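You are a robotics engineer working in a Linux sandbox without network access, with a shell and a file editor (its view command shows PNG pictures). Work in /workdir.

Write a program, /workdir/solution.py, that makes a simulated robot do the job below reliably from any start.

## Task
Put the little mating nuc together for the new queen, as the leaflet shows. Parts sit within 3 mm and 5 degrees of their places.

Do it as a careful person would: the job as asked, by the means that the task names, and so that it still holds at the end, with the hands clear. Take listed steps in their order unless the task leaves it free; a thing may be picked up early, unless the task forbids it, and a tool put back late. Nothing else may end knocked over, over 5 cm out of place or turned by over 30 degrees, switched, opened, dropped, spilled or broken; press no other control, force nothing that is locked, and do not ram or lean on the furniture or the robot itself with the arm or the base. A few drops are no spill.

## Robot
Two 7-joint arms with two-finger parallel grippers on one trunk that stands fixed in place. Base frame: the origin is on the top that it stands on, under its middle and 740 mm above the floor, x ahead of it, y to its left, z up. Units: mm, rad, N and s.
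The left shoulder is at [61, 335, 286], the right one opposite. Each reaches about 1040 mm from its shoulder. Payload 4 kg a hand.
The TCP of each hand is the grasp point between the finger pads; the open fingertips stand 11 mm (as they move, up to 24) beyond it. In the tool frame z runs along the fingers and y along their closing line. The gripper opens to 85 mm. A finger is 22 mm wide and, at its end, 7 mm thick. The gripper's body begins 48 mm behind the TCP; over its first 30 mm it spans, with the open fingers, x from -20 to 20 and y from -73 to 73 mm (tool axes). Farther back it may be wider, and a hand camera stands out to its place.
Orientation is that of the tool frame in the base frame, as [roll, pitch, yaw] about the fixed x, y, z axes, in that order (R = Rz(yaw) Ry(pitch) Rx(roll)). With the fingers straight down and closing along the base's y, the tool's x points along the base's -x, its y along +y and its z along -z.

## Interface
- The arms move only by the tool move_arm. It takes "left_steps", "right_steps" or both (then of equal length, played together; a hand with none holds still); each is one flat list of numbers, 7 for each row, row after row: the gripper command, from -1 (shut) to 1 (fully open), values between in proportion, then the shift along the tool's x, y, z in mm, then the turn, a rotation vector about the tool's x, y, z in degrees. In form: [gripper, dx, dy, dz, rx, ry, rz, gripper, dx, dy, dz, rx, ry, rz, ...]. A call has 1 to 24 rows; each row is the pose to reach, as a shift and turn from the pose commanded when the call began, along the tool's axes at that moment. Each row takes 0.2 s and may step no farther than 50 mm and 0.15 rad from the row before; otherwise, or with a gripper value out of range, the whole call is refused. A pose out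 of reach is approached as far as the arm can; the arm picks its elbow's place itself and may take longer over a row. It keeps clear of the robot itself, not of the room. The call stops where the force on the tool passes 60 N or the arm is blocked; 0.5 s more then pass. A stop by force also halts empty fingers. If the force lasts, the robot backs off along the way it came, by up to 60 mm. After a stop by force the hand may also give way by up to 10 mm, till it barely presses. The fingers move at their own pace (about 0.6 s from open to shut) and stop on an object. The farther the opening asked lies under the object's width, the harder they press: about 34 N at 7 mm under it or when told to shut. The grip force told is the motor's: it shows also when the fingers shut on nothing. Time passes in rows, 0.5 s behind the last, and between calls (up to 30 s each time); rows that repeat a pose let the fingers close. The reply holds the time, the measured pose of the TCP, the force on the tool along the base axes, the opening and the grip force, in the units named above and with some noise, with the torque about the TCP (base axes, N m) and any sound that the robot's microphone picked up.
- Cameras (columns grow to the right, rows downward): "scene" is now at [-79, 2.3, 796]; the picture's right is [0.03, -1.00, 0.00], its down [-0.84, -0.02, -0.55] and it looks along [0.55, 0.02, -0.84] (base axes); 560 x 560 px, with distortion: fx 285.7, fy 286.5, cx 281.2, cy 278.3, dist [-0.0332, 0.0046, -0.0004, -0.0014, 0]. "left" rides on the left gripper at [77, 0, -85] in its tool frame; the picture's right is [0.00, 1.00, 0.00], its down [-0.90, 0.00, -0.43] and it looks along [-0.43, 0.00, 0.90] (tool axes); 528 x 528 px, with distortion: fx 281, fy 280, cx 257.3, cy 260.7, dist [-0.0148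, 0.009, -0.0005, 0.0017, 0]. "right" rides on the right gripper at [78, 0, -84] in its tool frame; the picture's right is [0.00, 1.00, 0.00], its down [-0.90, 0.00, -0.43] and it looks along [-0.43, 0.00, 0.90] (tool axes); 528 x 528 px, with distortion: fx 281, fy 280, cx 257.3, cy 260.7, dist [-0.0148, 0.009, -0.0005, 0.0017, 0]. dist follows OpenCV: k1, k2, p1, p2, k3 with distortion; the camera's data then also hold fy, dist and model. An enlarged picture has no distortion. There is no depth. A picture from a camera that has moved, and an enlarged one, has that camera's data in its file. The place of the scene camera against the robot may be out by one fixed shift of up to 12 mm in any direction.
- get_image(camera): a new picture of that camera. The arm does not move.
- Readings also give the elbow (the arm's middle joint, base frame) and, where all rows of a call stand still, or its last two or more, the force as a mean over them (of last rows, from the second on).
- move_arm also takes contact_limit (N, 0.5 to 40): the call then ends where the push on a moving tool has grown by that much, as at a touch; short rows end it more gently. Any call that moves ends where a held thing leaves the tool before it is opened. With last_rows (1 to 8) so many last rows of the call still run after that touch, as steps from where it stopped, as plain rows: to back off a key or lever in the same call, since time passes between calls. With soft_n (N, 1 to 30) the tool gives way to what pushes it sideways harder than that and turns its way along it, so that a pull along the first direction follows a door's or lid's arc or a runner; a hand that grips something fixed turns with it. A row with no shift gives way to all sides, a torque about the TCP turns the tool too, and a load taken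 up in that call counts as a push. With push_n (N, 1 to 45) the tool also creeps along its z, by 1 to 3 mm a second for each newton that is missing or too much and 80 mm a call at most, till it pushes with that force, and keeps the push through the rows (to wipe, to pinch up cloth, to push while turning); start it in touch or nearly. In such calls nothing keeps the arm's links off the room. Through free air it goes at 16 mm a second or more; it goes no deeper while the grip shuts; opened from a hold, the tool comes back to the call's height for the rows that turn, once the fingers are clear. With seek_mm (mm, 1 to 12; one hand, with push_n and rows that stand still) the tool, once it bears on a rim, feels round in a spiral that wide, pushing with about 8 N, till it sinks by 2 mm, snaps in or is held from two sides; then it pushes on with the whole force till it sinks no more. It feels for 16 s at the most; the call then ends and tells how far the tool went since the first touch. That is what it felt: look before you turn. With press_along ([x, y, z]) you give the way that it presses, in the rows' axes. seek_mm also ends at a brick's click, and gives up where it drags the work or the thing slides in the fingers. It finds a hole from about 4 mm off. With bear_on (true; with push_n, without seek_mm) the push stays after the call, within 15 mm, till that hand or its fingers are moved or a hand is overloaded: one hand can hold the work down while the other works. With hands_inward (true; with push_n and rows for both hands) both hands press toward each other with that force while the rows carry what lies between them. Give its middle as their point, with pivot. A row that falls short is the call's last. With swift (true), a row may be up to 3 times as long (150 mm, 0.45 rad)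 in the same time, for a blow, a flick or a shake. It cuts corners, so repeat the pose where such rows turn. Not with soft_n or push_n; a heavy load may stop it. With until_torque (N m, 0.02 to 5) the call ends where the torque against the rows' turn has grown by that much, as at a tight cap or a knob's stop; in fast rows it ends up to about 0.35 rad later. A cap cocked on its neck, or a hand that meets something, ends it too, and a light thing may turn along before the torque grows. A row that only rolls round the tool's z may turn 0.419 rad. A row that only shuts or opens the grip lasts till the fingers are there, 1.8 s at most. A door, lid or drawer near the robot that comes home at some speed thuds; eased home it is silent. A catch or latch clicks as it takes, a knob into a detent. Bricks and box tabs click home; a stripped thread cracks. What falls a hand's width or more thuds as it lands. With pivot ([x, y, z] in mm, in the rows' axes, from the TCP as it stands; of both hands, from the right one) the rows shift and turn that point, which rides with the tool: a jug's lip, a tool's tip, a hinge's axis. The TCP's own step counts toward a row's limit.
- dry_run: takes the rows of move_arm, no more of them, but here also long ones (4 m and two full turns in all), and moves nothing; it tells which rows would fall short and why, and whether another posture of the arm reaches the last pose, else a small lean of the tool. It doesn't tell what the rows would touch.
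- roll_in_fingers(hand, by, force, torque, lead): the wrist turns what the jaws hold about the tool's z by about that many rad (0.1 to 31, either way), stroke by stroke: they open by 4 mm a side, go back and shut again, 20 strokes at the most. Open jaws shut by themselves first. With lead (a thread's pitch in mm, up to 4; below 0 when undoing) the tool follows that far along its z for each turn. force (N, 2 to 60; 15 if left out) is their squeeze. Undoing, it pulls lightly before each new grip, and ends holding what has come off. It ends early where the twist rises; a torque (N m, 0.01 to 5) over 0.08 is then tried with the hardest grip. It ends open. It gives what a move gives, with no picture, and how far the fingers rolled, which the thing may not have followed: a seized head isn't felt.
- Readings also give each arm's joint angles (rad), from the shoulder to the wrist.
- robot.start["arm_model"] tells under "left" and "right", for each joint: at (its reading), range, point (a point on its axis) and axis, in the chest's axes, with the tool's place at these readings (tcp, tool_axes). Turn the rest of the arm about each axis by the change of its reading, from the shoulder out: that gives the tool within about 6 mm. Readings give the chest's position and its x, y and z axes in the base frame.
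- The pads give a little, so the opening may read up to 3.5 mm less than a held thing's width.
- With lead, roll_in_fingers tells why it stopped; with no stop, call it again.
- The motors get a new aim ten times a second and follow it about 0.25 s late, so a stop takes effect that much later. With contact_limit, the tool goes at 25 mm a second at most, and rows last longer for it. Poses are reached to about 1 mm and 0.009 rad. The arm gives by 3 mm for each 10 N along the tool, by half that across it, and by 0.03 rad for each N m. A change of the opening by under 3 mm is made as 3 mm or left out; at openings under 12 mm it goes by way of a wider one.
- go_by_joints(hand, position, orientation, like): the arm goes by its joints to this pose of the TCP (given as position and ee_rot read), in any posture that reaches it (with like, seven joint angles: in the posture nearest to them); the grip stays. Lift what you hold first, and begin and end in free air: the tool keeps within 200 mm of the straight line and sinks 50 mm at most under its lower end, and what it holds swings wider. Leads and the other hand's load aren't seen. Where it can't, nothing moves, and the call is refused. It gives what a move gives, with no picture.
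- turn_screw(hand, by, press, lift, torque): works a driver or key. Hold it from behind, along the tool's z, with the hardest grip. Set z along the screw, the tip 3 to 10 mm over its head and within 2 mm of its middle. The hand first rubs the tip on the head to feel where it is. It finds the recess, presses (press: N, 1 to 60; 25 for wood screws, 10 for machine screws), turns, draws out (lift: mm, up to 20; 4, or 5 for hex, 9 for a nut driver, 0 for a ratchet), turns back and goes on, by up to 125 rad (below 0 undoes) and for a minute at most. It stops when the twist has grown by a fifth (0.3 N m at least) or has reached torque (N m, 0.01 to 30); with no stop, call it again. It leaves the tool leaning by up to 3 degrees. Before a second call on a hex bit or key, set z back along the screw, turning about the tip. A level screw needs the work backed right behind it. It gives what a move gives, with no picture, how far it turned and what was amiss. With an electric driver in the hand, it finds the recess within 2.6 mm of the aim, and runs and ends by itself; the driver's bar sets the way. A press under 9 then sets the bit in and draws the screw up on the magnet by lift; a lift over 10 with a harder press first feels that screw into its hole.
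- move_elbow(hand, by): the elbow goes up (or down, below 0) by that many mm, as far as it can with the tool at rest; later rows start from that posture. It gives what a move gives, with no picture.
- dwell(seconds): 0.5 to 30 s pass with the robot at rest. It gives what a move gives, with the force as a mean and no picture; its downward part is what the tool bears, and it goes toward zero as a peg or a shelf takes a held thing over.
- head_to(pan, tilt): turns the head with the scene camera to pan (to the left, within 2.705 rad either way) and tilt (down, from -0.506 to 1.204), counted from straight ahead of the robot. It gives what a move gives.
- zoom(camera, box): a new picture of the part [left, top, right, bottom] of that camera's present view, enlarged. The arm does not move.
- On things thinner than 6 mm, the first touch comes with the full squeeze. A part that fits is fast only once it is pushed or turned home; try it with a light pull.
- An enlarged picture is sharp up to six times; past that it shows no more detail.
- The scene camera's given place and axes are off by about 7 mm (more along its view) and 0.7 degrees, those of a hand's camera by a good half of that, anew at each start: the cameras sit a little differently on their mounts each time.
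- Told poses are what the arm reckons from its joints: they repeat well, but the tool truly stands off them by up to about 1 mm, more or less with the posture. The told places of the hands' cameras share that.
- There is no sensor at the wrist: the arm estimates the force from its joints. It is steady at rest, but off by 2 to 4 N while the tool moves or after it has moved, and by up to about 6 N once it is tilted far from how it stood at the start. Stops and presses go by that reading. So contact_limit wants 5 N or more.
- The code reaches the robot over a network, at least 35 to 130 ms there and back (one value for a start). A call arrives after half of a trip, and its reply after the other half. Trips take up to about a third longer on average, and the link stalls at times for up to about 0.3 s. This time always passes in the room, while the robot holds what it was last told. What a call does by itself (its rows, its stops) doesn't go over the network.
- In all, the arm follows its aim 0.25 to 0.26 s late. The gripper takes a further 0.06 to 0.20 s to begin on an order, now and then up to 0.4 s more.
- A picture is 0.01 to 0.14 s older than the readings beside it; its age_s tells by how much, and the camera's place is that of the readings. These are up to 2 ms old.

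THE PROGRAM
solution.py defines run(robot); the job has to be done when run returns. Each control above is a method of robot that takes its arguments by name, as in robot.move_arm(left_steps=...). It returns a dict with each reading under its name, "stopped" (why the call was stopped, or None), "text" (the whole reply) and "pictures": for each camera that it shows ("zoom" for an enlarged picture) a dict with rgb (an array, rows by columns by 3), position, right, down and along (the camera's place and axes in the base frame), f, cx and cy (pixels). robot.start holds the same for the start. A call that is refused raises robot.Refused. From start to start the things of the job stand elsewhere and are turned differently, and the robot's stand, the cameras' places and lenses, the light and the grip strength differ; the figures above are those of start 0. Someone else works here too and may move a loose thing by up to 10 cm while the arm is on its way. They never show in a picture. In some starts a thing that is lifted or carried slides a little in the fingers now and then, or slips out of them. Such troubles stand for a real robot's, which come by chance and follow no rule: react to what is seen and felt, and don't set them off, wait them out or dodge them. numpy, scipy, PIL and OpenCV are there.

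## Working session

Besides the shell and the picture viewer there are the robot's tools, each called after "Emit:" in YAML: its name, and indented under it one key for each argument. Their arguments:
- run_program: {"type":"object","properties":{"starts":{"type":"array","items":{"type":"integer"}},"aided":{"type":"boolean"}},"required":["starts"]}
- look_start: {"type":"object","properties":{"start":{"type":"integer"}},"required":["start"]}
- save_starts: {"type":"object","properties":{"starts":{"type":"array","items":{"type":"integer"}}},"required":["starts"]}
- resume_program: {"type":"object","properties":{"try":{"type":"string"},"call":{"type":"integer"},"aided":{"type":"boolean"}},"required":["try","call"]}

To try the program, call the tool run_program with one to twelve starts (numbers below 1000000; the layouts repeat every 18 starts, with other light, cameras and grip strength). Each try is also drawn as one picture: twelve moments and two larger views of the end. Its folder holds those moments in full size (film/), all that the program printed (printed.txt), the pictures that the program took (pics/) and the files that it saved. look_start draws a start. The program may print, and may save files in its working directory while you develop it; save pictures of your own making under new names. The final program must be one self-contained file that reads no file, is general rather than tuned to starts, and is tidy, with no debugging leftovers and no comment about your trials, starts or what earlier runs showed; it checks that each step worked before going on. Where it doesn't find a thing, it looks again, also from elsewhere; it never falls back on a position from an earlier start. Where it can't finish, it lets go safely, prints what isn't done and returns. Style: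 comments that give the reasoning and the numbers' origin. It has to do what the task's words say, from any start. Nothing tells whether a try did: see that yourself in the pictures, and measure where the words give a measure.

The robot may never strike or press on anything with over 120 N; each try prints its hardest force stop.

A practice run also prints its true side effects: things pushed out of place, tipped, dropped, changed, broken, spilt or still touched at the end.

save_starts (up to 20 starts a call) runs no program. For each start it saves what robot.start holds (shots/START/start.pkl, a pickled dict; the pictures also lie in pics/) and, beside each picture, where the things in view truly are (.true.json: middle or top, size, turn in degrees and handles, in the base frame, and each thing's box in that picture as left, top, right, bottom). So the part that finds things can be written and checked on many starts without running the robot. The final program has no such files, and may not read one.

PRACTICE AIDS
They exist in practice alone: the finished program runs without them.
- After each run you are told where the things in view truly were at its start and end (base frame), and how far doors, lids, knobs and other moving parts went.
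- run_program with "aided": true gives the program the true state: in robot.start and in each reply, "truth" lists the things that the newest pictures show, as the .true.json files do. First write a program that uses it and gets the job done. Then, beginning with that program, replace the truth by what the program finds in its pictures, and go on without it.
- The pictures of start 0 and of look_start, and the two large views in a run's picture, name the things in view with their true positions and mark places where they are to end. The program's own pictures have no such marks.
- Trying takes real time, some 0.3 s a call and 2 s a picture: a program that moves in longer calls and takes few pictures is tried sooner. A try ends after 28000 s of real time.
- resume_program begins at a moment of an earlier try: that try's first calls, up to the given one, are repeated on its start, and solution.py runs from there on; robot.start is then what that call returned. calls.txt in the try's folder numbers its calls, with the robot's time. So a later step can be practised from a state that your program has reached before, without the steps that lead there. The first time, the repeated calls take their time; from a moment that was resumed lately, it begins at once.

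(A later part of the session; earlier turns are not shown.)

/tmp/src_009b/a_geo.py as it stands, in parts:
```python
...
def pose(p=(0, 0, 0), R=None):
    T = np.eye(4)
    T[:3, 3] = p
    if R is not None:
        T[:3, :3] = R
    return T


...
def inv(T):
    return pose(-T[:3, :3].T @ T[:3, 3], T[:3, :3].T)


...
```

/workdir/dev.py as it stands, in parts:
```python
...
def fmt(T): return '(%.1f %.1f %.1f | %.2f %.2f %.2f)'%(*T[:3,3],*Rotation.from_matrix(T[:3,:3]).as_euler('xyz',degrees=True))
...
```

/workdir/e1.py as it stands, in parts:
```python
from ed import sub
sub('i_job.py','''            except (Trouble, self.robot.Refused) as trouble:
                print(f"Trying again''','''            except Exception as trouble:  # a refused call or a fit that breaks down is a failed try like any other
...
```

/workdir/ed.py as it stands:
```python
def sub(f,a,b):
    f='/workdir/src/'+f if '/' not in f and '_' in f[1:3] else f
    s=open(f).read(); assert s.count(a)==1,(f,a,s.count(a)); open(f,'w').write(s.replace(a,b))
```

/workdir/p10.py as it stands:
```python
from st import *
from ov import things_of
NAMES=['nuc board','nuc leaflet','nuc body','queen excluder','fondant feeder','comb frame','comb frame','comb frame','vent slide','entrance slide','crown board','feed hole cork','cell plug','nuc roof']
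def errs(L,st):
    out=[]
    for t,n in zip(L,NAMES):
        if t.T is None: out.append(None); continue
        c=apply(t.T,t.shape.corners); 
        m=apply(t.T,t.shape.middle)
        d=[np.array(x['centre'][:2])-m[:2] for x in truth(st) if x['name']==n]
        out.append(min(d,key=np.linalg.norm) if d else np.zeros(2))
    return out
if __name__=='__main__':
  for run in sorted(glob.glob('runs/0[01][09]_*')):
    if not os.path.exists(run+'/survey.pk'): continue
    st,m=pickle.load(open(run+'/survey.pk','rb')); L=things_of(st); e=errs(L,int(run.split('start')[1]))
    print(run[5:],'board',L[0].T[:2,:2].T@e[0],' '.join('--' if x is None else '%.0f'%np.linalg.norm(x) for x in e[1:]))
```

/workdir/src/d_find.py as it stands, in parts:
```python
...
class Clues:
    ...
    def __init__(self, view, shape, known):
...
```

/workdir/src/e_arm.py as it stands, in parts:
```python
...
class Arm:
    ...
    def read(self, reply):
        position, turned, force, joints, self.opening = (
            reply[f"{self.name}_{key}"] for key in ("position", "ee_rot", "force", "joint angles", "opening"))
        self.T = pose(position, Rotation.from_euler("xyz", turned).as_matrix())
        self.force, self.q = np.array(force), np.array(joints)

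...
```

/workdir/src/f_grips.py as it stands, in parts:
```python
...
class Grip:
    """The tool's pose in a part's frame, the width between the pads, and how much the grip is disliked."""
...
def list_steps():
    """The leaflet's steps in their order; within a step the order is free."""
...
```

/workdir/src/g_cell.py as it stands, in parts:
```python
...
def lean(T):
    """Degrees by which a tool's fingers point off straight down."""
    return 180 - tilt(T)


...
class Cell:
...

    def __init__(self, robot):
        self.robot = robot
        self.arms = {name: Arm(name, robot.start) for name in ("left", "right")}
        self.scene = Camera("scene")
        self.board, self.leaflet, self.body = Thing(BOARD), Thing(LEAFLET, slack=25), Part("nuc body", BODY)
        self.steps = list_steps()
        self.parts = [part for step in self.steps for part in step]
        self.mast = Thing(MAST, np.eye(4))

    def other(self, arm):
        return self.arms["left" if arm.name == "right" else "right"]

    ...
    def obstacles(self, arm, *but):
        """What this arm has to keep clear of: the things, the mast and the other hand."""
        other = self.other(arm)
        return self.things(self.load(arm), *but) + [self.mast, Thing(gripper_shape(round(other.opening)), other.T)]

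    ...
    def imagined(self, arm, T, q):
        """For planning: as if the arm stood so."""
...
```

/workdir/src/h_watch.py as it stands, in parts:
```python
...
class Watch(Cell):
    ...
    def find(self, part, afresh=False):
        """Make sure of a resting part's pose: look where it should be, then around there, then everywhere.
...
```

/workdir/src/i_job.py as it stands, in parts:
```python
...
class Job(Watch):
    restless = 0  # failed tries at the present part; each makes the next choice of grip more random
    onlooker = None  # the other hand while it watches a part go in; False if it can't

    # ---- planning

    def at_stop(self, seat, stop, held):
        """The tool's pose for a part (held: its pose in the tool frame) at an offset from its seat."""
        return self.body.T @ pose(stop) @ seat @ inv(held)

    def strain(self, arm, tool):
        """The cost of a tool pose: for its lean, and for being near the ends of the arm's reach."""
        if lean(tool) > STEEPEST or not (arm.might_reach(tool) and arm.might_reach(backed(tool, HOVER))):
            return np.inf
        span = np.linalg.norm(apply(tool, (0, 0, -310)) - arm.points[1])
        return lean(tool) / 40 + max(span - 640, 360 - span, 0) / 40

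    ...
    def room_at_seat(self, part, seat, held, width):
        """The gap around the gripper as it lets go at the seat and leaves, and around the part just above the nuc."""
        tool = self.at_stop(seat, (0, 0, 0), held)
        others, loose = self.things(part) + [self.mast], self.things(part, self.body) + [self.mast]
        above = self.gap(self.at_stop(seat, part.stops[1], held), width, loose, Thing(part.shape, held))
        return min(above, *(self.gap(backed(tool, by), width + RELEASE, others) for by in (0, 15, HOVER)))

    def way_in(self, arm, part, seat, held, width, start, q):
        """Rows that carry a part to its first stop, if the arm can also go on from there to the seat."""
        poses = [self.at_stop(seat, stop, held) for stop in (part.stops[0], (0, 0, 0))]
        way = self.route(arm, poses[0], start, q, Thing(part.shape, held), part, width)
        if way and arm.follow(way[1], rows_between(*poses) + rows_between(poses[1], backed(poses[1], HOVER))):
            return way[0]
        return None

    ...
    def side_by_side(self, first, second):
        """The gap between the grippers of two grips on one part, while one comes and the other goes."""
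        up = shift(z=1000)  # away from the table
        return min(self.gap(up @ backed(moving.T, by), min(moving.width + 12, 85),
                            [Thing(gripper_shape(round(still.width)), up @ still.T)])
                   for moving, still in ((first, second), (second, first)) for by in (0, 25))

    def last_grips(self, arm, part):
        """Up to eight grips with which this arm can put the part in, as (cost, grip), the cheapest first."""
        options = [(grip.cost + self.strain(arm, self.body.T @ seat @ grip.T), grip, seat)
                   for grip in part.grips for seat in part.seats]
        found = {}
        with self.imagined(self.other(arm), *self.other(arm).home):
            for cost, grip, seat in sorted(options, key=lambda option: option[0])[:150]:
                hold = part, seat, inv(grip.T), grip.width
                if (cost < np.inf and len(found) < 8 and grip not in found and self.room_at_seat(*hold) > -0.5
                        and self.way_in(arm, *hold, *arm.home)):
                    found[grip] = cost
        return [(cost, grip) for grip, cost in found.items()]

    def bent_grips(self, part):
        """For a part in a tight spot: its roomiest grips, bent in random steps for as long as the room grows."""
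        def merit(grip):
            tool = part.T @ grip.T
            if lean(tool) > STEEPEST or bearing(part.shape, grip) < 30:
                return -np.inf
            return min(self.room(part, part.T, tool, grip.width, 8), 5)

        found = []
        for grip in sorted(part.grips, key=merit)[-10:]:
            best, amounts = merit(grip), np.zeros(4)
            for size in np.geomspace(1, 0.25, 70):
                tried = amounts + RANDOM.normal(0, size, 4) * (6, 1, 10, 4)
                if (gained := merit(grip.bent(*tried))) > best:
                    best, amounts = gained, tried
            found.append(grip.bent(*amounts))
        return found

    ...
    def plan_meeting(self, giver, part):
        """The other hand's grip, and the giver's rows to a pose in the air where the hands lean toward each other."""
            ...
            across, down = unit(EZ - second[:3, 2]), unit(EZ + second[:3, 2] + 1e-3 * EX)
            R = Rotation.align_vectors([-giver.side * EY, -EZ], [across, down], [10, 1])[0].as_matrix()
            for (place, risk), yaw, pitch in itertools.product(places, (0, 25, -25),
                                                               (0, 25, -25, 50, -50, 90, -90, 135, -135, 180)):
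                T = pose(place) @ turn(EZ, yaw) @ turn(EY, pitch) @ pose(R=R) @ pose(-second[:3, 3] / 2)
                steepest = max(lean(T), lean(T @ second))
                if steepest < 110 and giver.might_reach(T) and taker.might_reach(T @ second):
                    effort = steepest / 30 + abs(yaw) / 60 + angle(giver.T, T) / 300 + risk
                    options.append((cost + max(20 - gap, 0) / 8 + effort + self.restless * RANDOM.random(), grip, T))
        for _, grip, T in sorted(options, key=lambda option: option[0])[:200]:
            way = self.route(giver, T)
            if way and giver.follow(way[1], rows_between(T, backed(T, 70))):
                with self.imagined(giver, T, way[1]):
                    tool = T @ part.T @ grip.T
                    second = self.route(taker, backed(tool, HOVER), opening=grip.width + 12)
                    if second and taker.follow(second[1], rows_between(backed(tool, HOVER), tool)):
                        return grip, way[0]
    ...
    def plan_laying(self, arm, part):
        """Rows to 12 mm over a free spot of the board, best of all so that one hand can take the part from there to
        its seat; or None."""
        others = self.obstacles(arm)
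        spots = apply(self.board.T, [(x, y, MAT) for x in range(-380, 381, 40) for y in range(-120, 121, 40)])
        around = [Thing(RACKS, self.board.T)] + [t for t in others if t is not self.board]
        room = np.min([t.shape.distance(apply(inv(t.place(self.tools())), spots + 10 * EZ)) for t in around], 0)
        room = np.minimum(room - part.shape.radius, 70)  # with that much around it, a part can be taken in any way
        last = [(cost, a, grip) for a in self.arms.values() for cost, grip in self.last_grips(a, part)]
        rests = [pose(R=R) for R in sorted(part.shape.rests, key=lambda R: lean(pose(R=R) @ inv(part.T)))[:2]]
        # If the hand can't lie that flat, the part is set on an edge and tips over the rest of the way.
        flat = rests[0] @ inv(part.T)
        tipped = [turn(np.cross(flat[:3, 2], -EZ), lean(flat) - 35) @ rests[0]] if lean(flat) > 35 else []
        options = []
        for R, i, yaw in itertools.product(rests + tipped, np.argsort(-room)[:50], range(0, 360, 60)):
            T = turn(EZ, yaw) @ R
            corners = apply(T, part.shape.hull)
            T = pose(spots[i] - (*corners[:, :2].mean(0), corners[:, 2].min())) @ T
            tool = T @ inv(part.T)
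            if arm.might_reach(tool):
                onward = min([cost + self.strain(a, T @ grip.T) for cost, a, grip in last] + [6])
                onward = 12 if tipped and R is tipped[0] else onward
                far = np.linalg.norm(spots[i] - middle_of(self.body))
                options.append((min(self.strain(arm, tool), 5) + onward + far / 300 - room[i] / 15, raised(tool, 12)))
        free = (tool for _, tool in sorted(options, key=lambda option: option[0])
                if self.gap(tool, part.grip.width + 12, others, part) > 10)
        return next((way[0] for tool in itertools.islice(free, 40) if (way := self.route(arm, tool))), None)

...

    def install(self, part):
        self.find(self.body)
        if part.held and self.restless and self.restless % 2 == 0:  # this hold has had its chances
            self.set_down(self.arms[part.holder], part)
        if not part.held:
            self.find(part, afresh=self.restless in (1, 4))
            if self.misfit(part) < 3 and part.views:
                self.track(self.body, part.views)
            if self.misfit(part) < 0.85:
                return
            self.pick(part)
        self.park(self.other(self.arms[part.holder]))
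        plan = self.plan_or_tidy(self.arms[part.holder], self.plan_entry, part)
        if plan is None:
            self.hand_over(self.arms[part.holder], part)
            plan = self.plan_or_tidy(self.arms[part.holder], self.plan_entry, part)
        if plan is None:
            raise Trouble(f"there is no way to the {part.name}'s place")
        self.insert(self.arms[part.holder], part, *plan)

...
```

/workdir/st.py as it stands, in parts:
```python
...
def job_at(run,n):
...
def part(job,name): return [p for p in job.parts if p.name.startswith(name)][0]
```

View /workdir/m.png

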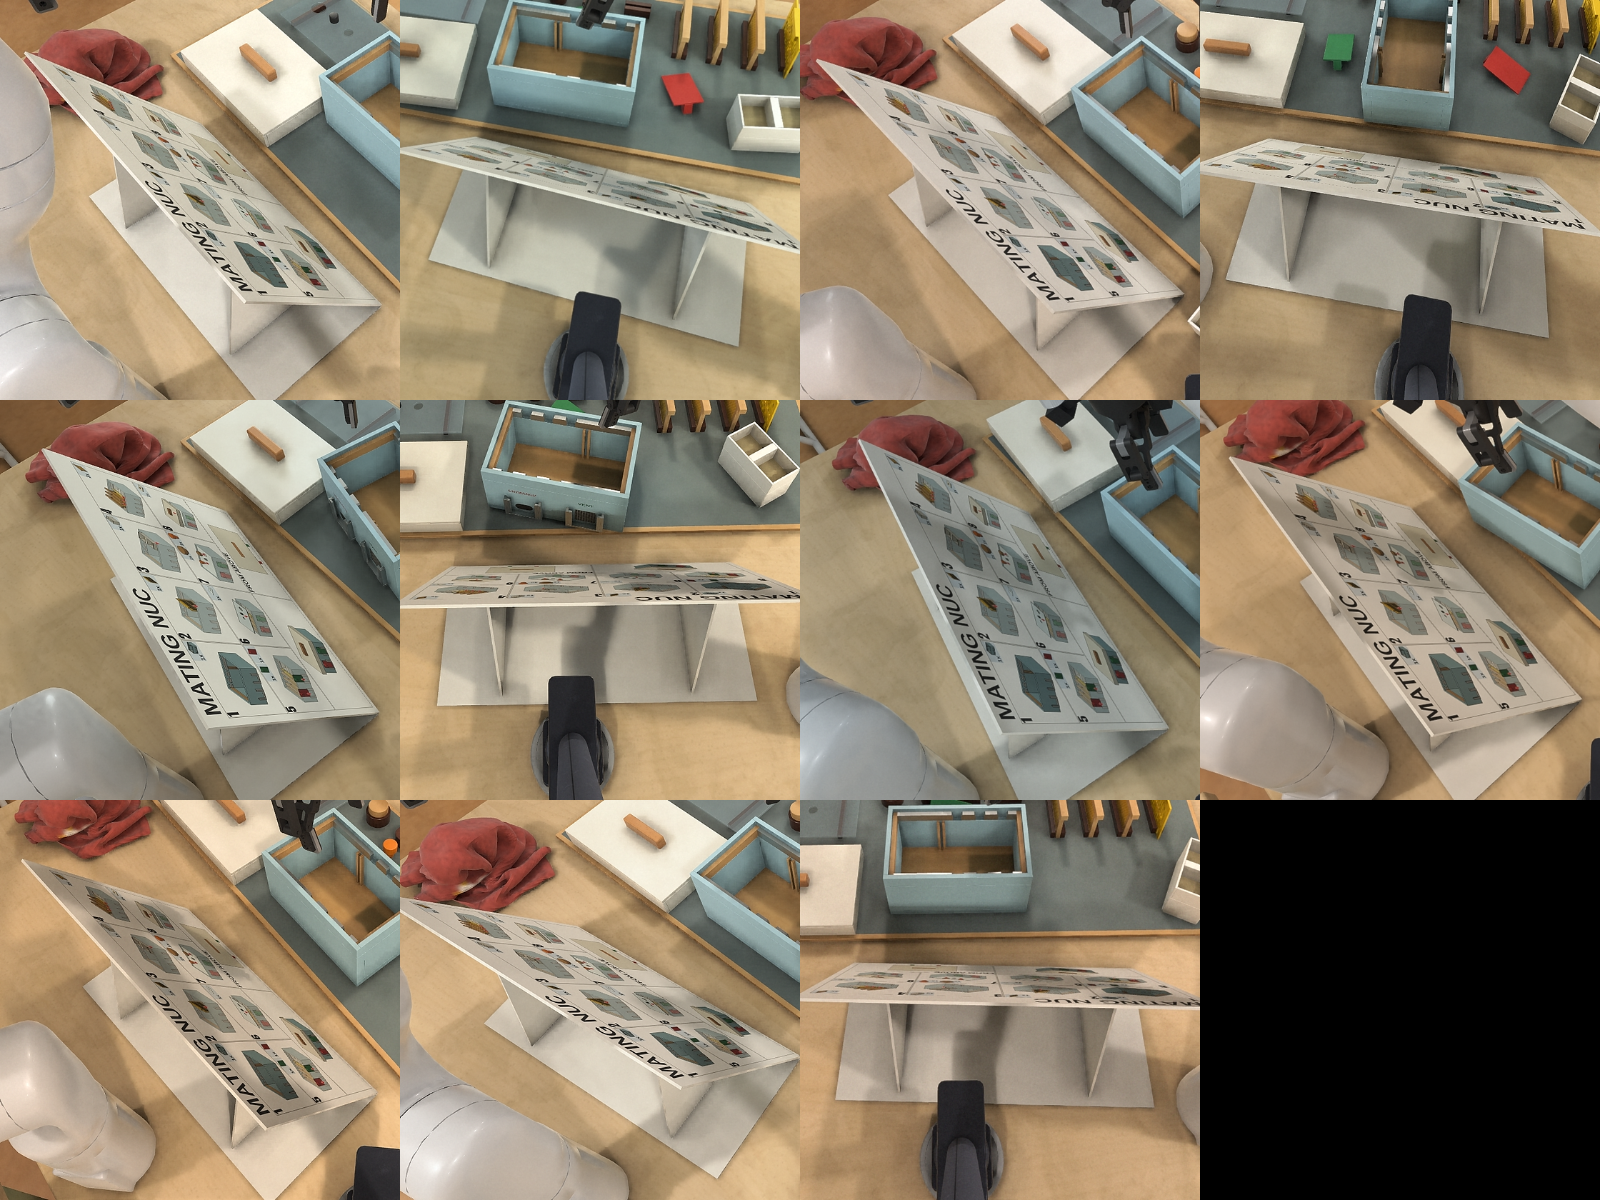

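```bash
cd /workdir; export OMP_NUM_THREADS=1 OPENBLAS_NUM_THREADS=1; cp -r src /tmp/src_010; python - <<'E'
from ed import sub
sub('i_job.py','''    def last_grips(self, arm, part):
        """Up to eight grips with which this arm can put the part in, as (cost, grip), the cheapest first."""
        options = [(grip.cost + self.strain(arm, self.body.T @ seat @ grip.T), grip, seat)
                   for grip in part.grips for seat in part.seats]
        found = {}
        with self.imagined(self.other(arm), *self.other(arm).home):
            for cost, grip, seat in sorted(options, key=lambda option: option[0])[:150]:
                hold = part, seat, inv(grip.T), grip.width
                if (cost < np.inf and len(found) < 8 and grip not in found and self.room_at_seat(*hold) > -0.5
                        and self.way_in(arm, *hold, *arm.home)):
                    found[grip] = cost
        return [(cost, grip) for grip, cost in found.items()]
''','''    def last_grips(self, arm, part, beside=None):
        """The grips with which this arm can put the part in, as (cost, grip), the cheap ones first. If the other
        hand's grip is given, only those that can be taken beside it."""
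        def can_finish(grip, seat):
            hold = part, seat, inv(grip.T), grip.width
            with self.imagined(self.other(arm), *self.other(arm).home):
                return self.room_at_seat(*hold) > -0.5 and self.way_in(arm, *hold, *arm.home)

        if arm not in self.finishes:
            options = [(grip.cost + self.strain(arm, self.body.T @ seat @ grip.T), grip, seat)
                       for grip in part.grips for seat in part.seats[::1 + 11 * part.round]]
            options = sorted((option for option in options if option[0] < np.inf), key=lambda option: option[0])
            self.finishes[arm] = [(cost, grip, lru_cache(partial(can_finish, grip, seat)))
                                  for cost, grip, seat in options[:80]]
        for cost, grip, works in self.finishes[arm]:
            gap = self.side_by_side(beside, grip) if beside else 20
            if gap > 4 and works():
                yield cost + max(20 - gap, 0) / 8, grip
''')
E
grep -n "last_grips" src/*.py; python - <<'E'
from st import *
print([ (p.name,len(p.grips)) for s in list_steps() for p in s])
E
```

```text
src/i_job.py:70:    def last_grips(self, arm, part, beside=None):
src/i_job.py:112:        last_grips = lru_cache(None)(lambda arm: self.last_grips(arm, part))
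src/i_job.py:126:            for cost, last in last_grips(self.other(arm)):
src/i_job.py:183:        for cost, grip in self.last_grips(taker, part):
src/i_job.py:215:        last = [(cost, a, grip) for a in self.arms.values() for cost, grip in self.last_grips(a, part)]
[('queen excluder', 68), ('feeder', 30), ('comb frame', 128), ('comb frame', 128), ('comb frame', 128), ('vent slide', 392), ('entrance slide', 392), ('crown board', 36), ('cork', 164), ('cell plug', 188), ('roof', 10)]
```

```bash
cd /workdir; export OMP_NUM_THREADS=1 OPENBLAS_NUM_THREADS=1; python - <<'E'
from ed import sub
s=open('src/i_job.py').read()
a=s.index('    def last_grips('); b=s.index('    def bent_grips(')
s=s[:a]+'''    def last_grips(self, arm, part, beside=None, least=5):
        """The grips with which this arm can put the part in, as (cost, grip), the cheap ones first. If the other
        hand's grip is given, only those that leave the least gap to that hand."""
        def strains(grip):
            return np.array([self.strain(arm, self.body.T @ seat @ grip.T) for seat in part.seats])

        def works(grip):
            costs = strains(grip)
            holds = [(part, part.seats[i], inv(grip.T), grip.width) for i in np.argsort(costs)[:3] if costs[i] < np.inf]
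            with self.imagined(self.other(arm), *self.other(arm).home):
                return any(self.room_at_seat(*hold) > -0.5 and self.way_in(arm, *hold, *arm.home) for hold in holds)

        if arm not in self.finishes:
            options = [(grip.cost + strains(grip).min(), grip) for grip in part.grips]
            self.finishes[arm] = sorted(options, key=lambda option: option[0])[:80], lru_cache(None)(works)
        options, checked = self.finishes[arm]
        for cost, grip in options:
            if cost < np.inf and (gap := self.side_by_side(beside, grip) if beside else 20) > least and checked(grip):
                yield cost + max(20 - gap, 0) / 8, grip

'''+s[b:]
open('src/i_job.py','w').write(s)
sub('i_job.py','''        last_grips = lru_cache(None)(lambda arm: self.last_grips(arm, part))
''','')
sub('i_job.py','''            for cost, last in last_grips(self.other(arm)):
                if (gap := self.side_by_side(grip, last)) > 5:
                    return cost + max(20 - gap, 0) / 8
            return 15 if pressed else np.inf
''','''            return next(self.last_grips(self.other(arm), part, grip), [15 if pressed else np.inf])[0]
''')
sub('i_job.py','''        for cost, grip in self.last_grips(taker, part):
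            gap = self.side_by_side(Grip(inv(part.T), part.grip.width, 0), grip)
            if gap < 3:
                continue
''','''        for cost, grip in itertools.islice(self.last_grips(taker, part, Grip(inv(part.T), part.grip.width, 0), 3), 12):
''')
sub('i_job.py','''options.append((cost + max(20 - gap, 0) / 8 + effort + self.restless''','''options.append((cost + effort + self.restless''')
sub('i_job.py','''        last = [(cost, a, grip) for a in self.arms.values() for cost, grip in self.last_grips(a, part)]
''','''        last = [(a, *found) for a in self.arms.values() for found in itertools.islice(self.last_grips(a, part), 8)]
''')
sub('i_job.py','for cost, a, grip in last]','for a, cost, grip in last]')
sub('i_job.py','''    def install(self, part):
        self.find(self.body)
''','''    def install(self, part):
        self.find(self.body)
        self.finishes.clear()
''')
sub('i_job.py','''    restless = 0  # failed tries at the present part; each makes the next choice of grip more random
    onlooker = None  # the other hand while it watches a part go in; False if it can't
''','''    def __init__(self, robot):
        super().__init__(robot)
        self.restless = 0  # failed tries at the present part; each makes the next choice of grip more random
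        self.onlooker = None  # the other hand while it watches a part go in; False if it can't
        self.finishes = {}  # for each arm, what last_grips has worked out in the present try
''')
E
cat dev.py | head -60; python lg.py 010_start27
```

```text
import glob,pickle,json,sys,os,time
exec(''.join(open(f).read() for f in sorted(glob.glob('/workdir/src/*.py'))))
from rect import rectify
def truth(s):
    seen={}
    for c in ['scene','left','right']:
        for t in json.load(open(f'/workdir/shots/{s%18}/pics/000_{c}.true.json'))['things']:
            seen[(t['name'],tuple(t['centre']))]=t
    return list(seen.values())
def oldview(path,cam,mounts):
    return View(pickle.load(open(path+'.pkl','rb')),mounts[cam])
def overlay(v,things,others=(),scale=1):
    im=cv2.resize(v.rgb[:,:,::-1],None,fx=scale,fy=scale,interpolation=cv2.INTER_CUBIC)
    for t in things:
        n=v.outline(t,[o for o in (*things,*others) if o is not t])
        u=v.project(apply(t.place(v.tools),t.shape.edges['points'][n]))[0]
        for x,y in (u+.5)*scale-.5: cv2.circle(im,(int(x*16),int(y*16)),10,(255,0,255),-1,cv2.LINE_AA,4)
    return im
def montage(ims,n,name='/workdir/m.png'):
    h=max(i.shape[0] for i in ims); w=max(i.shape[1] for i in ims)
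    ims=[cv2.copyMakeBorder(i,0,h-i.shape[0],0,w-i.shape[1],cv2.BORDER_CONSTANT) for i in ims]
    while len(ims)%n: ims.append(np.zeros_like(ims[0]))
    cv2.imwrite(name,np.vstack([np.hstack(ims[i:i+n]) for i in range(0,len(ims),n)]))
def fmt(T): return '(%.1f %.1f %.1f | %.2f %.2f %.2f)'%(*T[:3,3],*Rotation.from_matrix(T[:3,:3]).as_euler('xyz',degrees=True))
np.set_printoptions(precision=2,suppress=True,linewidth=160)
def tools_of(r):
    return {h:pose(r[h+'_position'],Rotation.from_euler('xyz',r[h+'_ee_rot']).as_matrix()) for h in ('left','right')},{h:r[h+'_opening'] for h in ('left','right')}
def pk2(path,mounts):
    pic,cam,r=pickle.load(open(path+'.pk2','rb'))
    v=View(pic,mounts[cam])
    if cam!='scene':
        st=int(os.path.dirname(path).split('start')[1]); d=pickle.load(open(f'/workdir/shots/{st}/start.pkl','rb'))
        m0=inv(tools_of(d)[0][cam])@View(d['pictures'][cam],mounts[cam]).told
        v.tools={cam:v.told@inv(m0)}; v.openings={cam:85}
    v.reply=r; v.name=os.path.basename(path); return v
def newmounts(): return {c:Camera(c) for c in ('left','right','scene')}
def label(im,t):
    im=im.copy(); cv2.putText(im,t,(4,16),0,.55,(0,255,255),1); return im
0 queen excluder t 85 94 entries 0 'the queen excluder has left the fingers'
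1 queen excluder t 96 119 entries 0 'the right hand got no proper grip on the queen excluder'
2 queen excluder t 121 179 entries 0 'the right hand got no proper grip on the queen excluder'
3 queen excluder t 181 198 entries 0 'there is no place to lay the queen excluder down'
4 queen excluder t ? ? entries 0 'there is no place to lay the queen excluder down'
5 queen excluder t ? ? entries 0 'there is no place to lay the queen excluder down'
6 queen excluder t 223 223 entries 0 'there is no place to lay the queen excluder down'
7 feeder t 226 226 entries 0 'there is no room for the fingers at the feeder'
8 feeder t 229 270 entries 3 
9 comb frame t 274 276 entries 0 'the comb frame is not where it was'
10 comb frame t 281 281 entries 0 'the comb frame is not where it was'
11 comb frame t 286 291 entries 0 'there is no room for the fingers at the comb frame'
12 comb frame t 294 334 entries 3 
13 comb frame t 340 356 entries 0 'the comb frame is not where it was'
14 comb frame t 359 384 entries 0 'the comb frame is not where it was'
15 comb frame t 386 439 entries 0 'the comb frame is not where it was'
16 comb frame t 451 545 entries 0 'the comb frame is not where it was'
17 comb frame t 554 586 entries 0 'the comb frame is not where it was'
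18 comb frame t 595 626 entries 0 'the comb frame is not where it was'
19 comb frame t 635 693 entries 5 
20 comb frame t 696 715 entries 0 'the comb frame is not where it was'
21 comb frame t 718 799 entries 0 'the comb frame is not where it was'
22 comb frame t 803 865 entries 0 'the comb frame has left the fingers'
23 vent slide t 875 952 entries 3 
24 entrance slide t 956 1004 entries 0 'the entrance slide has left the fingers'
25 entrance slide t 1005 1086 entries 3 
26 crown board t 1091 1102 entries 0 'the crown board has left the fingers'
27 crown board t 1104 1117 entries 0 'there is no way to take the crown board and put it in'
28 crown board t 1122 1159 entries 0 'there is no way to take the crown board and put it in'
29 crown board t 1172 1181 entries 0 'there is no way to take the crown board and put it in'
30 crown board t 1184 1188 entries 0 'there is no way to take the crown board and put it in'
31 crown board t 1191 1238 entries 0 'the crown board is nowhere to be seen'
32 crown board t 1241 1330 entries 2 
33 cork t 1335 1348 entries 0 'the cork has left the fingers'
34 cell plug t 1350 1500 entries 26 
```

```bash
cd /workdir; export OMP_NUM_THREADS=1 OPENBLAS_NUM_THREADS=1; python lg.py 010_start27 3-3 30 | cut -c1-200; echo ....; python lg.py 010_start27 7-7 30 | cut -c1-200; python lg.py 010_start27 9-11 40 | cut -c1-220; python lg.py 010_start27 13-14 40 | cut -c1-220; python p10.py
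```

```text
queen excluder v27r v28r
 best queen excluder inspect 0.47 0.46 0.22 0.22 (498.4 -302.0 10.8|1.7 -86.5 -3.9)
 best queen excluder inspect 0.47 0.46 0.22 0.22 (498.4 -302.0 10.8|1.7 -86.5 -3.8)
== no plan 0.5s
== plan queen excluder right w 10 26 cost 6.0 (26.8 -20.0 80.0|-90.0 0.0 90.0) lean 3 2.4s
#86 t191 r travel n=6 err [ 0.4 -0.1 0.2] 0.34 F [-0.9 0.6 -0.4] o25.8  v29r 0.59 d0.4 (498.3 -301.9 10.5|2.7 -86.3 -4.8) inbody (-401.5 -84.6 1.0|2.7 -86.3 -94.6)
#88 t192 r close_on n=2 err [-0.1 -0. 0. ] 0.17 F [-0.4 -0.2 0.1] o25.8 
#89 t194 r feel_to n=5 err [ 0.2 0.3 -0.4] 0.06 F [-0.5 0.6 -0.1] o25.8 
#90 t195 r jaws n=1 err [-0.1 -0.1 0.1] 0.00 F [-0.6 0.5 0.2] o11.9 
#91 t196 r feel_to n=4 err [-0.5 -0.7 0.7] 0.00 F [-1.1 0. -1.1] o11.9 
#92 t198 r travel n=3 err [0.2 0.8 0.1] 0.06 F [ 0. 0.1 -1.5] o11.9  v30r 0.52 d0.5 slid (-0.6 -0.2 -0.3|0.0 0.0 0.1) inbody (-401.2 -84.8 86.0|3.9 -86.1 -95.9)
!!!! Trouble('there is no place to lay the queen excluder down')

....

feeder
== plan feeder right w 12 28 cost 0.0 (0.0 0.0 83.5|180.0 0.0 0.0) lean 0 0.1s
#95 t226 r travel n=12 err [-0. -0.4 -0.6] 0.29 F [-1. 0.9 -0.4] o27.5  v31r 0.65 d1.0 (372.7 -213.1 8.5|-0.3 0.4 7.9) inbody (-313.1 41.3 -0.8|-0.3 0.4 -81.9)
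!!!! Trouble('there is no room for the fingers at the feeder')


comb frame
== plan comb frame right w 12 28 cost 0.0 (0.0 0.0 94.5|180.0 0.0 -90.0) lean 0 0.2s
#125 t276 r travel n=10 err [ 0.2 0.3 -0.7] 0.40 F [-2.3 -0.3 -1.5] o27.5  v42r 0.00 d0.0 (540.7 -75.6 9.6|-0.3 -0.1 90.0) inbody (-175.1 -126.4 -0.2|-0.3 -0.2 0.2)
!!!! Trouble('the comb frame is not where it was')

comb frame
== plan comb frame right w 12 28 cost 4.6 (0.0 43.2 89.7|180.0 -40.0 -90.0) lean 40 0.5s
#127 t281 r travel n=12 err [ 0.5 -0.2 -0.2] 0.40 F [-0.8 0.6 -0.7] o27.5  v43r 0.00 d0.0 (540.2 -133.4 9.5|0.0 -0.3 90.0) inbody (-232.9 -126.1 -0.4|0.1 -0.4 0.2)
!!!! Trouble('the comb frame is not where it was')

comb frame
== plan comb frame right w 12 28 cost 1.0 (0.0 -8.7 92.6|-180.0 25.0 -90.0) lean 25 0.3s
#131 t291 r travel n=9 err [ 1.2 -0.5 0.5] 0.22 F [-0.7 0.2 0.7] o27.5  v44r 0.25 d2.2 (538.2 -192.3 9.7|0.2 1.0 90.2) inbody (-291.9 -124.3 -0.3|0.2 0.9 0.4)
!!!! Trouble('there is no room for the fingers at the comb frame')


comb frame v55l v56l
 best comb frame inspect 0.54 0.54 0.53 0.17 (540.3 -133.2 9.6|-0.1 -0.2 -90.0)
 best comb frame inspect 0.54 0.53 0.13 0.12 (540.3 -133.2 9.6|-0.2 -0.1 -90.0)
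== plan comb frame right w 12 28 cost 0.0 (0.0 0.0 94.5|180.0 0.0 90.0) lean 0 0.1s
#168 t356 r travel n=8 err [ 0.1 0.2 -0.6] 0.12 F [-0.4 -1.1 -0.3] o27.5  v57r 0.00 d0.0 (540.3 -133.2 9.6|-0.2 -0.1 -90.0) inbody (-232.7 -125.2 -0.2|-0.3 -0.1 -180.0)
!!!! Trouble('the comb frame is not where it was')

comb frame v58l v59l
 best comb frame inspect 0.42 0.42 0.16 0.14 (537.8 -191.1 9.5|0.2 -0.0 90.0)
 best comb frame inspect 0.42 0.42 0.13 0.12 (537.8 -191.0 9.5|-0.2 0.1 -90.0)
== plan comb frame right w 12 28 cost 0.0 (0.0 0.0 94.5|180.0 0.0 90.0) lean 0 0.1s
#178 t384 r travel n=7 err [-0.4 -1.1 2.4] 0.34 F [-1.5 0.6 -0.7] o27.5  v60r 0.00 d0.0 (537.8 -191.0 9.5|-0.2 0.1 -90.0) inbody (-290.6 -122.8 -0.4|-0.3 0.1 -179.9)
!!!! Trouble('the comb frame is not where it was')

009_start18 board [1.02 1.26] 0 1 1 1 2 1 1 2 3 2 2 1 1
009_start20 board [0.71 1.61] 1 1 1 1 1 1 1 8 8 1 1 2 1
009_start22 board [-0.69 -0.08] 2 1 1 1 1 1 1 0 4 1 1 1 1
009_start23 board [0.19 1.48] 1 0 1 1 1 2 2 1 6 0 1 1 0
009_start24 board [0.35 0.37] 1 0 1 1 1 1 1 1 7 1 1 0 1
009_start25 board [0.55 0.29] 2 0 1 1 1 1 2 16 1 0 0 0 0
009_start26 board [0.65 0.65] 1 1 1 1 1 1 1 1 5 1 1 1 0
009_start29 board [-0.02  1.48] 5 1 0 0 2 2 2 0 3 0 0 0 1
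009_start31 board [-0.17  0.34] 1 1 0 0 2 2 1 1 2 0 0 0 0
009_start32 board [0.74 0.75] 1 1 2 1 2 3 2 1 2 1 2 2 1
009_start34 board [-0.1   0.61] 1 0 1 1 1 1 2 1 1 1 0 1 1
010_start19 board [-0.27  0.25] 2 1 1 0 1 1 1 1 1 1 1 1 1
010_start27 board [0.39 0.47] 1 0 2 1 1 1 1 13 6 1 1 9 1
010_start28 board [-0.42  0.47] 2 1 0 1 2 1 0 1 1 1 1 1 2
010_start30 board [17.62  0.3 ] 8 0 4 1 3 2 3 0 0 17 1 1 1
010_start33 board [-0.13  0.27] 1 1 1 1 1 1 1 0 10 1 0 1 1
010_start35 board [-0.11  0.38] 1 0 1 0 1 1 2 1 5 1 0 0 0
010_start36 board [-0.4   1.17] 1 0 0 1 1 1 2 1 4 1 0 1 1
010_start38 board [-0.19  0.79] 2 0 0 0 1 1 2 8 7 1 0 0 1
010_start40 board [-0.27  0.62] 2 1 0 0 1 1 1 0 3 1 1 1 1
010_start41 board [-0.17  1.34] 1 0 0 -- 2 1 2 1 843 1 0 1 0
010_start43 board [-0.4   0.69] 1 0 1 1 2 2 2 1 2 1 1 1 1
```

```bash
cd /workdir; export OMP_NUM_THREADS=1 OPENBLAS_NUM_THREADS=1; cat > q1.py <<'E'
from st import *
job,v=job_at('010_start27',30); p=part(job,'queen'); arm=job.arms['right']
t=time.time(); r=job.plan_meeting(arm,p); print('meeting',r and fmt(r[0].T),time.time()-t)
t=time.time(); r=job.plan_laying(arm,p); print('laying',r and fmt(r[-1]),time.time()-t)
for R in p.shape.rests: print(fmt(pose(R=R)), '%.0f'%lean(pose(R=R)@inv(p.T)))
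print(p.T, arm.opening, arm.asked, p.grip.width)
E
python q1.py
```

```text
meeting (0.0 20.0 101.5 | 180.00 0.00 90.00) 0.8919451236724854
laying None 3.4964303970336914
(0.0 0.0 0.0 | 0.00 -86.57 0.00) 3
(0.0 0.0 0.0 | 90.00 0.00 0.00) 90
(0.0 0.0 0.0 | 0.00 0.00 0.00) 90
(0.0 0.0 0.0 | 180.00 0.00 180.00) 90
(0.0 0.0 0.0 | -90.00 0.00 0.00) 90
(0.0 0.0 0.0 | 0.00 86.57 0.00) 177
[[-0.    1.    0.   19.36]
 [ 0.    0.   -1.   79.86]
 [-1.   -0.   -0.   26.46]
 [ 0.    0.    0.    1.  ]] 11.9 0 10
```

```bash
cd /workdir; export OMP_NUM_THREADS=1 OPENBLAS_NUM_THREADS=1; cat > q1.py <<'E'
from st import *
job,v=job_at('010_start27',30); p=part(job,'queen'); arm=job.arms['right']
og=job.gap; L=[]
def gap(T,o,obs,load=None):
    g=og(T,o,obs,load)
    if load is p and o==22: L.append((g,T))
    return g
job.gap=gap
orr=job.route; n=[0]
def route(*a,**k):
    r=orr(*a,**k); 
    if len(a)==2 and not k: n[0]+=1; print('route',fmt(a[1]),bool(r))
    return r
job.route=route
r=job.plan_laying(arm,p); print(len(L),np.round(sorted(g for g,_ in L)[::-1][:10],1),n)
print(len(p.shape.hull),len(p.shape.corners))
E
python q1.py | tail -8
```

```text
450 [ 4.9  2.   0.8 -0.5 -1.2 -1.4 -1.4 -1.4 -1.5 -1.6] [0]
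10 16
```

```bash
cd /workdir; export OMP_NUM_THREADS=1 OPENBLAS_NUM_THREADS=1; cat >> q1.py <<'E'
for g,T in sorted(L,key=lambda x:-x[0])[:400:40]:
    print('%.1f'%g,fmt(T),'%.0f'%lean(T),[(getattr(o,'name',type(o).__name__),round(float(og(T,22,[o],p)),1)) for o in job.obstacles(arm) if og(T,22,[o],p)<12], og(T,22,[],p))
E
python q1.py | tail -10
```

```text
4.9 (317.8 -93.5 53.8 | -176.57 0.04 90.06) 3 [('Thing', 11.9), ('Thing', 6.9), ('nuc body', 5.1), ('entrance slide', 4.9)] 21.149640646499805
-3.2 (397.9 -53.7 53.7 | -176.57 0.04 90.06) 3 [('Thing', 11.9), ('nuc body', -3.2), ('entrance slide', -1.3)] 20.98012733173426
-3.5 (503.2 -30.8 53.5 | -176.57 0.04 150.06) 3 [('Thing', -1.1), ('nuc body', -3.5), ('comb frame', -3.4), ('vent slide', 9.0)] 20.81061401696872
-4.1 (519.8 -23.8 53.4 | -176.57 0.04 30.06) 3 [('Thing', -3.2), ('nuc body', -4.1), ('comb frame', -2.6)] 20.732689634327954
-5.8 (503.1 -70.8 53.5 | -176.57 0.04 150.06) 3 [('Thing', -3.5), ('nuc body', -3.5), ('comb frame', -5.8), ('comb frame', 8.8), ('entrance slide', 10.5)] 20.815168866796725
-7.5 (492.7 -317.8 54.4 | 124.95 -89.93 175.04) 90 [('Thing', -7.5), ('Thing', -7.5), ('nuc body', -7.5), ('feeder', -7.5), ('comb frame', -7.5), ('comb frame', -7.5), ('comb frame', -7.5), ('vent slide', -7.5), ('entrance slide', -7.5), ('crown board', -7.5), ('cork', -7.5), ('cell plug', -7.5), ('roof', -7.5), ('Thing', -7.5), ('Thing', -7.5)] -7.5472869713189255
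-11.4 (547.3 110.8 54.2 | 124.95 -89.93 115.04) 90 [('Thing', -8.5), ('Thing', -7.8), ('nuc body', -11.4), ('feeder', -7.8), ('comb frame', -7.8), ('comb frame', -7.8), ('comb frame', -7.8), ('vent slide', -8.1), ('entrance slide', -7.8), ('crown board', -7.8), ('cork', -7.8), ('cell plug', -7.8), ('roof', -7.8), ('Thing', -7.8), ('Thing', -7.8)] -7.757793934536501
-13.3 (518.8 68.2 54.3 | 124.95 -89.93 55.04) 90 [('Thing', -8.4), ('Thing', -7.7), ('nuc body', -13.3), ('feeder', -7.7), ('comb frame', -7.7), ('comb frame', -7.7), ('comb frame', -7.7), ('vent slide', -7.7), ('entrance slide', -7.7), ('crown board', -7.7), ('cork', -7.7), ('cell plug', -7.7), ('roof', -7.7), ('Thing', -7.7), ('Thing', -7.7)] -7.666205002411722
-16.2 (453.0 253.1 53.6 | -176.57 0.04 -89.94) 3 [('Thing', 11.9), ('nuc body', -3.4), ('roof', -16.2)] 20.948243382938237
-19.2 (397.3 -253.7 53.7 | -176.57 0.04 90.06) 3 [('Thing', 11.9), ('feeder', -19.2)] 21.00290158087428
```

```bash
cd /workdir; export OMP_NUM_THREADS=1 OPENBLAS_NUM_THREADS=1; python lg.py 010_start19 | tail -14;  python lg.py 010_start19 17-18 36 | cut -c1-230
```

```text
12 comb frame t 380 448 entries 3 
13 vent slide t 451 542 entries 18 
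14 entrance slide t 546 584 entries 5 
15 crown board t 589 613 entries 1 
16 cork t 623 636 entries 0 'the cork has left the fingers'
17 cell plug t 641 835 entries 32 'the cell plug does not go in'
18 cell plug t 838 900 entries 5 
19 cork t 905 1040 entries 31 'the cork does not go in'
20 cork t 1048 1179 entries 33 'the cork does not go in'
21 cork t 1187 1198 entries 0 'there is no place to lay the cork down'
22 cork t 1212 1336 entries 33 'the cork does not go in'
23 cork t 1344 1355 entries 0 'there is no place to lay the cork down'
24 cork t 1369 1432 entries 3 'the cork does not go in'
25 roof t 1435 1475 entries 2 

cell plug
== plan cell plug right w 24 40 cost 0.9 (-3.8 -6.5 47.2|180.0 22.0 -120.0) lean 22 2.3s
#371 t645 r travel n=13 err [-0. -1. 0.5] 0.14 F [-2.9 -0.1 -3.7] o40.5  v143r 0.47 d0.8 (590.6 -24.7 11.2|-0.2 0.2 45.2) inbody (20.4 -106.1 2.0|-0.2 0.4 0.6)
#373 t647 r close_on n=3 err [ 0.1 0.5 -0.4] 0.29 F [-2.9 0.4 -2.5] o40.5 
#374 t648 r feel_to n=5 err [-0.1 -0.1 0.4] 0.07 F [-3.8 -0.5 -1.9] o40.5 
#375 t650 r jaws n=1 err [ 0.1 -0.2 -0.3] 0.11 F [-4. -0.6 -1.7] o23.6 
#376 t651 r feel_to n=4 err [-0.7 0.3 0.5] 0.11 F [-4.1 1.4 -4.4] o23.6 
#377 t652 r travel n=1 err [ 0.3 -0.1 -0.3] 0.11 F [-5.4 -0.2 -2.5] o23.6  v144r 0.23 d0.7 slid (-0.8 -0.0 0.4|-0.0 -0.3 0.0) inbody (21.0 -105.8 41.7|-0.3 0.2 0.6)
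#379 t654 r travel n=6 err [ 0.4 -0.7 0.2] 0.20 F [-4.1 -0.4 -1.8] o23.6  v145r 0.24 d0.3 slid (-1.0 -0.1 0.3|0.0 -0.3 -0.0) inbody (-18.1 -0.6 137.8|-0.1 0.1 0.2) |b 0.20 d0.8
#381 t657 r feel_to<lower n=6 err [-0.3 -0.1 -0.1] 0.16 F [-5.1 1.3 -0.3] o23.6  v146r v147r 0.26 d0.1 slid (-1.0 -0.0 0.3|-0.0 -0.3 0.0) inbody (-18.4 0.2 108.4|0.3 -0.0 -0.0) |b 0.21 d0.3
#384 t660 r feel_to<lower n=8 err [ 0.2 0.8 -0.3] 0.06 F [-4. -1. -2.5] o23.6 
#385 t661 r feel_to<lower n=6 err [-0.1 -0.3 5.2] 0.13 F [-7.9 -1.6 6. ] o23.6  v148r 0.19 d23.6 SLIP 23.8 slid (16.0 -0.0 10.6|-0.0 -50.8 0.0) inbody (-7.3 18.5 89.9|46.6 -22.8 -9.9)
 ENTRY cell plug False (10.7 18.5 7.4|46.6 -22.8 -9.9)
#387 t663 r rise_to n=4 err [-0.4 -0.4 -4.7] 0.12 F [-4.7 -0.1 -2.4] o23.6  v149r 0.25 d21.6 SLIP 21.6 slid (-2.7 -0.0 3.4|-0.0 -0.2 0.0) inbody (-17.5 2.0 109.1|0.0 0.0 0.1) v150l |b 0.33 d1.6 0.21 d5.1 SLIP 24.3 JOINT slid (-0.3
#392 t677 r feel_to<lower n=2 err [ 0.2 0.2 -0. ] 0.00 F [-4.2 0.2 -1.7] o23.6  v151r v152r v153l |b 0.33 d1.6 0.27 d0.2 JOINT slid (-0.1 -0.1 -1.2|-0.0 -0.8 0.0) inbody (-17.7 -0.0 108.5|0.5 -0.2 0.0)
#396 t682 r feel_to<lower n=8 err [-0.2 -0.3 -0.4] 0.11 F [-4.2 -0.1 -1.7] o23.6 
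#397 t684 r feel_to<lower n=6 err [-0. 1.1 6.2] 0.22 F [-6.5 -1.3 10. ] o23.6  v154r 0.25 d23.1 SLIP 22.9 slid (16.1 -0.1 9.8|-0.0 -48.9 0.0) inbody (-6.5 19.3 89.2|44.6 -22.1 -9.1)
 ENTRY cell plug False (11.5 19.3 6.7|44.6 -22.1 -9.1)
#399 t686 r rise_to n=4 err [-0.2 -0.4 -6.1] 0.18 F [-4.2 -0.4 -2.2] o23.6  v155r v156l |b 0.32 d1.9 0.23 d23.1 SLIP 23.1 JOINT slid (-0.1 -0.1 -1.3|-0.0 -0.9 0.0) inbody (-17.5 0.4 111.2|0.6 -0.2 0.1)
#402 t690 r feel_to<lower n=2 err [ 1. -0.1 -0.1] 0.23 F [-4.1 0.3 -0.8] o23.6  v157r v158r v159l |b 0.32 d1.6 0.27 d0.1 JOINT slid (0.0 -0.1 -1.3|-0.0 -0.9 0.0) inbody (-17.8 -0.4 108.4|0.2 0.1 0.0)
#406 t694 r feel_to<lower n=1 err [-0.6 -0.2 -0. ] 0.11 F [-3.6 0.9 -1.8] o23.6 
#407 t696 r feel_to<lower n=7 err [ 0.1 -0.2 -0.1] 0.00 F [-3.5 -0.8 -1. ] o23.6 
#408 t697 r feel_to<lower n=6 err [0.5 0.6 6.4] 0.45 F [-8.4 -1.1 9.1] o23.6  v160r 0.21 d21.5 SLIP 21.3 slid (16.1 -0.1 8.6|-0.0 -46.5 0.0) inbody (-7.0 17.6 88.6|42.0 -21.1 -8.2)
 ENTRY cell plug False (11.0 17.6 6.1|42.0 -21.1 -8.2)
#410 t699 r rise_to n=4 err [-0.3 0.1 -5.9] 0.44 F [-2.8 0.6 -3.5] o23.6  v161r v162l |b 0.32 d1.8 0.20 d21.4 SLIP 21.4 JOINT slid (-0.1 -0.1 -1.2|-0.0 -0.8 0.0) inbody (-17.3 0.2 110.9|0.1 0.1 0.0)
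#413 t704 r feel_to<lower n=2 err [ 0. -0.4 -0.2] 0.11 F [-2.8 1.1 -1.4] o23.6  v163r v164r v165l |b 0.32 d1.7 0.28 d0.1 JOINT slid (-0.0 -0.1 -1.3|-0.0 -0.8 0.0) inbody (-17.6 -0.0 108.4|0.1 0.2 0.0)
#417 t707 r feel_to<lower n=2 err [-0.2 -0.3 -0.5] 0.00 F [-4. 0.6 -0.7] o23.6 
#418 t709 r feel_to<lower n=7 err [0.4 0.3 0.4] 0.14 F [-2.7 0.6 -1.9] o23.6 
#419 t711 r feel_to<lower n=6 err [0.4 0.1 6.5] 0.24 F [-8.4 -0.2 8.5] o23.6  v166r 0.24 d24.0 SLIP 23.9 slid (16.5 -0.1 10.0|-0.0 -50.9 0.0) inbody (-5.6 19.1 90.3|46.3 -22.6 -9.7)
 ENTRY cell plug False (12.4 19.1 7.8|46.3 -22.6 -9.7)
#421 t713 r rise_to n=4 err [-0.7 0.1 -7.6] 0.29 F [-4.9 0.2 -2.1] o23.6  v167r v168l |b 0.32 d1.7 0.24 d24.0 SLIP 24.0 JOINT slid (-0.0 -0.1 -1.3|-0.0 -0.8 0.0) inbody (-17.3 0.2 108.8|0.2 0.1 0.0)
#424 t718 r feel_to n=2 err [-0.8 0.7 0.2] 0.30 F [-4.6 2.7 -2.7] o23.6  v169r v170l |b 0.32 d1.7 0.26 d0.1 JOINT slid (-0.1 -0.1 -1.4|-0.0 -0.8 0.0) inbody (-17.8 0.8 114.8|-0.2 -0.2 -0.0)
#427 t721 r feel_to<lower n=2 err [ 0.5 -0.9 0.3] 0.11 F [-6.8 2. -1.3] o23.6  v171r v172r v173l |b 0.32 d1.6 0.28 d0.1 JOINT slid (0.0 -0.1 -1.4|-0.0 -0.8 0.0) inbody (-19.1 -0.6 108.7|-0.1 -0.2 0.0)
#431 t724 r feel_to<lower n=1 err [0. 0.7 0.1] 0.08 F [-4.5 0.9 -0.3] o23.6 
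#432 t726 r feel_to<lower n=7 err [ 0.2 -1.1 -0.1] 0.08 F [-3.6 0.5 -2.5] o23.6 
```

```bash
cd /workdir; export OMP_NUM_THREADS=1 OPENBLAS_NUM_THREADS=1; python ov.py 010_start19 146 148 150 153; python lg.py 010_start19 19-19 22 | cut -c1-230
```

```text
cork v237l v238l
 best cork spot 0.45 0.44 0.42 0.42 0.38 0.33 0.00 (587.4 53.5 119.2|-47.5 -34.8 24.0) v239l v240l
 best cork inspect 0.53 0.40 0.38 0.35 (586.9 55.1 115.2|-33.6 -31.6 18.7)
 best cork inspect 0.51 0.51 0.42 0.39 (586.8 55.5 115.1|-31.9 -30.6 19.3)
== plan cork left w 34 42 cost 0.0 (0.0 0.0 35.3|180.0 0.0 -90.0) lean 43 2.0s
#563 t938 l travel n=40 err [-0.3 0.3 -0. ] 0.26 F [ 0.9 1.3 -2.1] o42.4  v241l 0.29 d0.7 (586.7 55.6 115.5|43.1 0.1 -120.1) inbody (73.6 -46.9 106.2|43.1 0.1 -164.9)
#565 t940 l close_on n=2 err [ 0.8 -0.3 0.2] 0.17 F [-0.2 1.6 -1.9] o42.4 
#566 t941 l feel_to n=5 err [-0. -0.4 -0.4] 0.17 F [-0.2 1.9 -2. ] o42.4 
#567 t942 l jaws n=1 err [-0.2 0. 0.3] 0.00 F [-0.3 1.7 -1.8] o33.6 
#568 t944 l feel_to n=4 err [-0.5 0.5 -0.2] 0.16 F [ 0.2 0.2 -3.1] o33.6 
#569 t945 l travel n=1 err [0.7 0.1 0.3] 0.06 F [-0.1 1.2 -3.1] o33.6  v242l 0.27 d17.0 SLIP 17.0 slid (-15.7 0.0 9.1|-0.0 52.0 0.0) inbody (70.6 -36.1 126.4|-8.8 -0.0 -165.0)
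#571 t947 l travel n=6 err [-0.3 0.4 0.6] 0.08 F [ 0.8 1.8 -2.7] o33.2  v243l 0.29 d0.0 slid (-15.7 0.0 9.1|-0.0 52.0 0.0) inbody (63.1 0.4 138.6|0.0 0.1 150.0) |b 0.35 d0.9
#573 t950 l feel_to<lower n=6 err [-0.2 -0.5 -1.2] 0.15 F [ 1.2 2.4 -1.9] o33.2  v244l v245l 0.28 d0.1 slid (-15.7 0.0 9.2|-0.0 52.0 0.0) inbody (62.5 -0.2 107.7|-0.0 -0.1 150.3) |b 0.39 d0.6
#576 t951 l feel_to<lower n=1 err [-0.6 0.4 1.1] 0.10 F [ 1.7 2.1 -2.2] o33.2 
#577 t953 l feel_to<lower n=4 err [ 0.5 -0.6 0.8] 0.23 F [-0.6 2.9 1.9] o33.2 
#578 t955 l feel_to<lower n=6 err [ 0.4 -0.6 8.8] 0.40 F [-0.5 2.3 -0.6] o33.2 STOP 6
 ENTRY cork False (-0.2 0.7 3.8|0.1 0.1 -0.1)
#579 t956 l rise_to n=2 err [ 0.2 0.2 -0.1] 0.55 F [-0.8 2.1 -3.7] o33.2  v246l 0.27 d0.1 slid (-15.7 0.0 9.1|-0.0 52.0 -0.0) inbody (63.1 -0.6 114.9|-0.1 -0.3 150.1) |b 0.41 d0.7
#581 t957 l feel_to<lower n=2 err [-0.6 -0. -0.7] 0.06 F [-0.2 2.1 -1.4] o33.2  v247l v248l 0.33 d0.1 slid (-15.7 0.0 9.2|-0.0 52.0 0.0) inbody (62.5 0.4 108.3|-0.1 -0.4 150.2) |b 0.41 d0.5
#584 t959 l feel_to<lower n=2 err [0.5 0.1 0.2] 0.06 F [ 0.2 1.4 -1.3] o33.2 
#585 t961 l feel_to<lower n=4 err [ 0.1 -0.3 0.6] 0.27 F [0.8 2. 1.2] o33.2 
```

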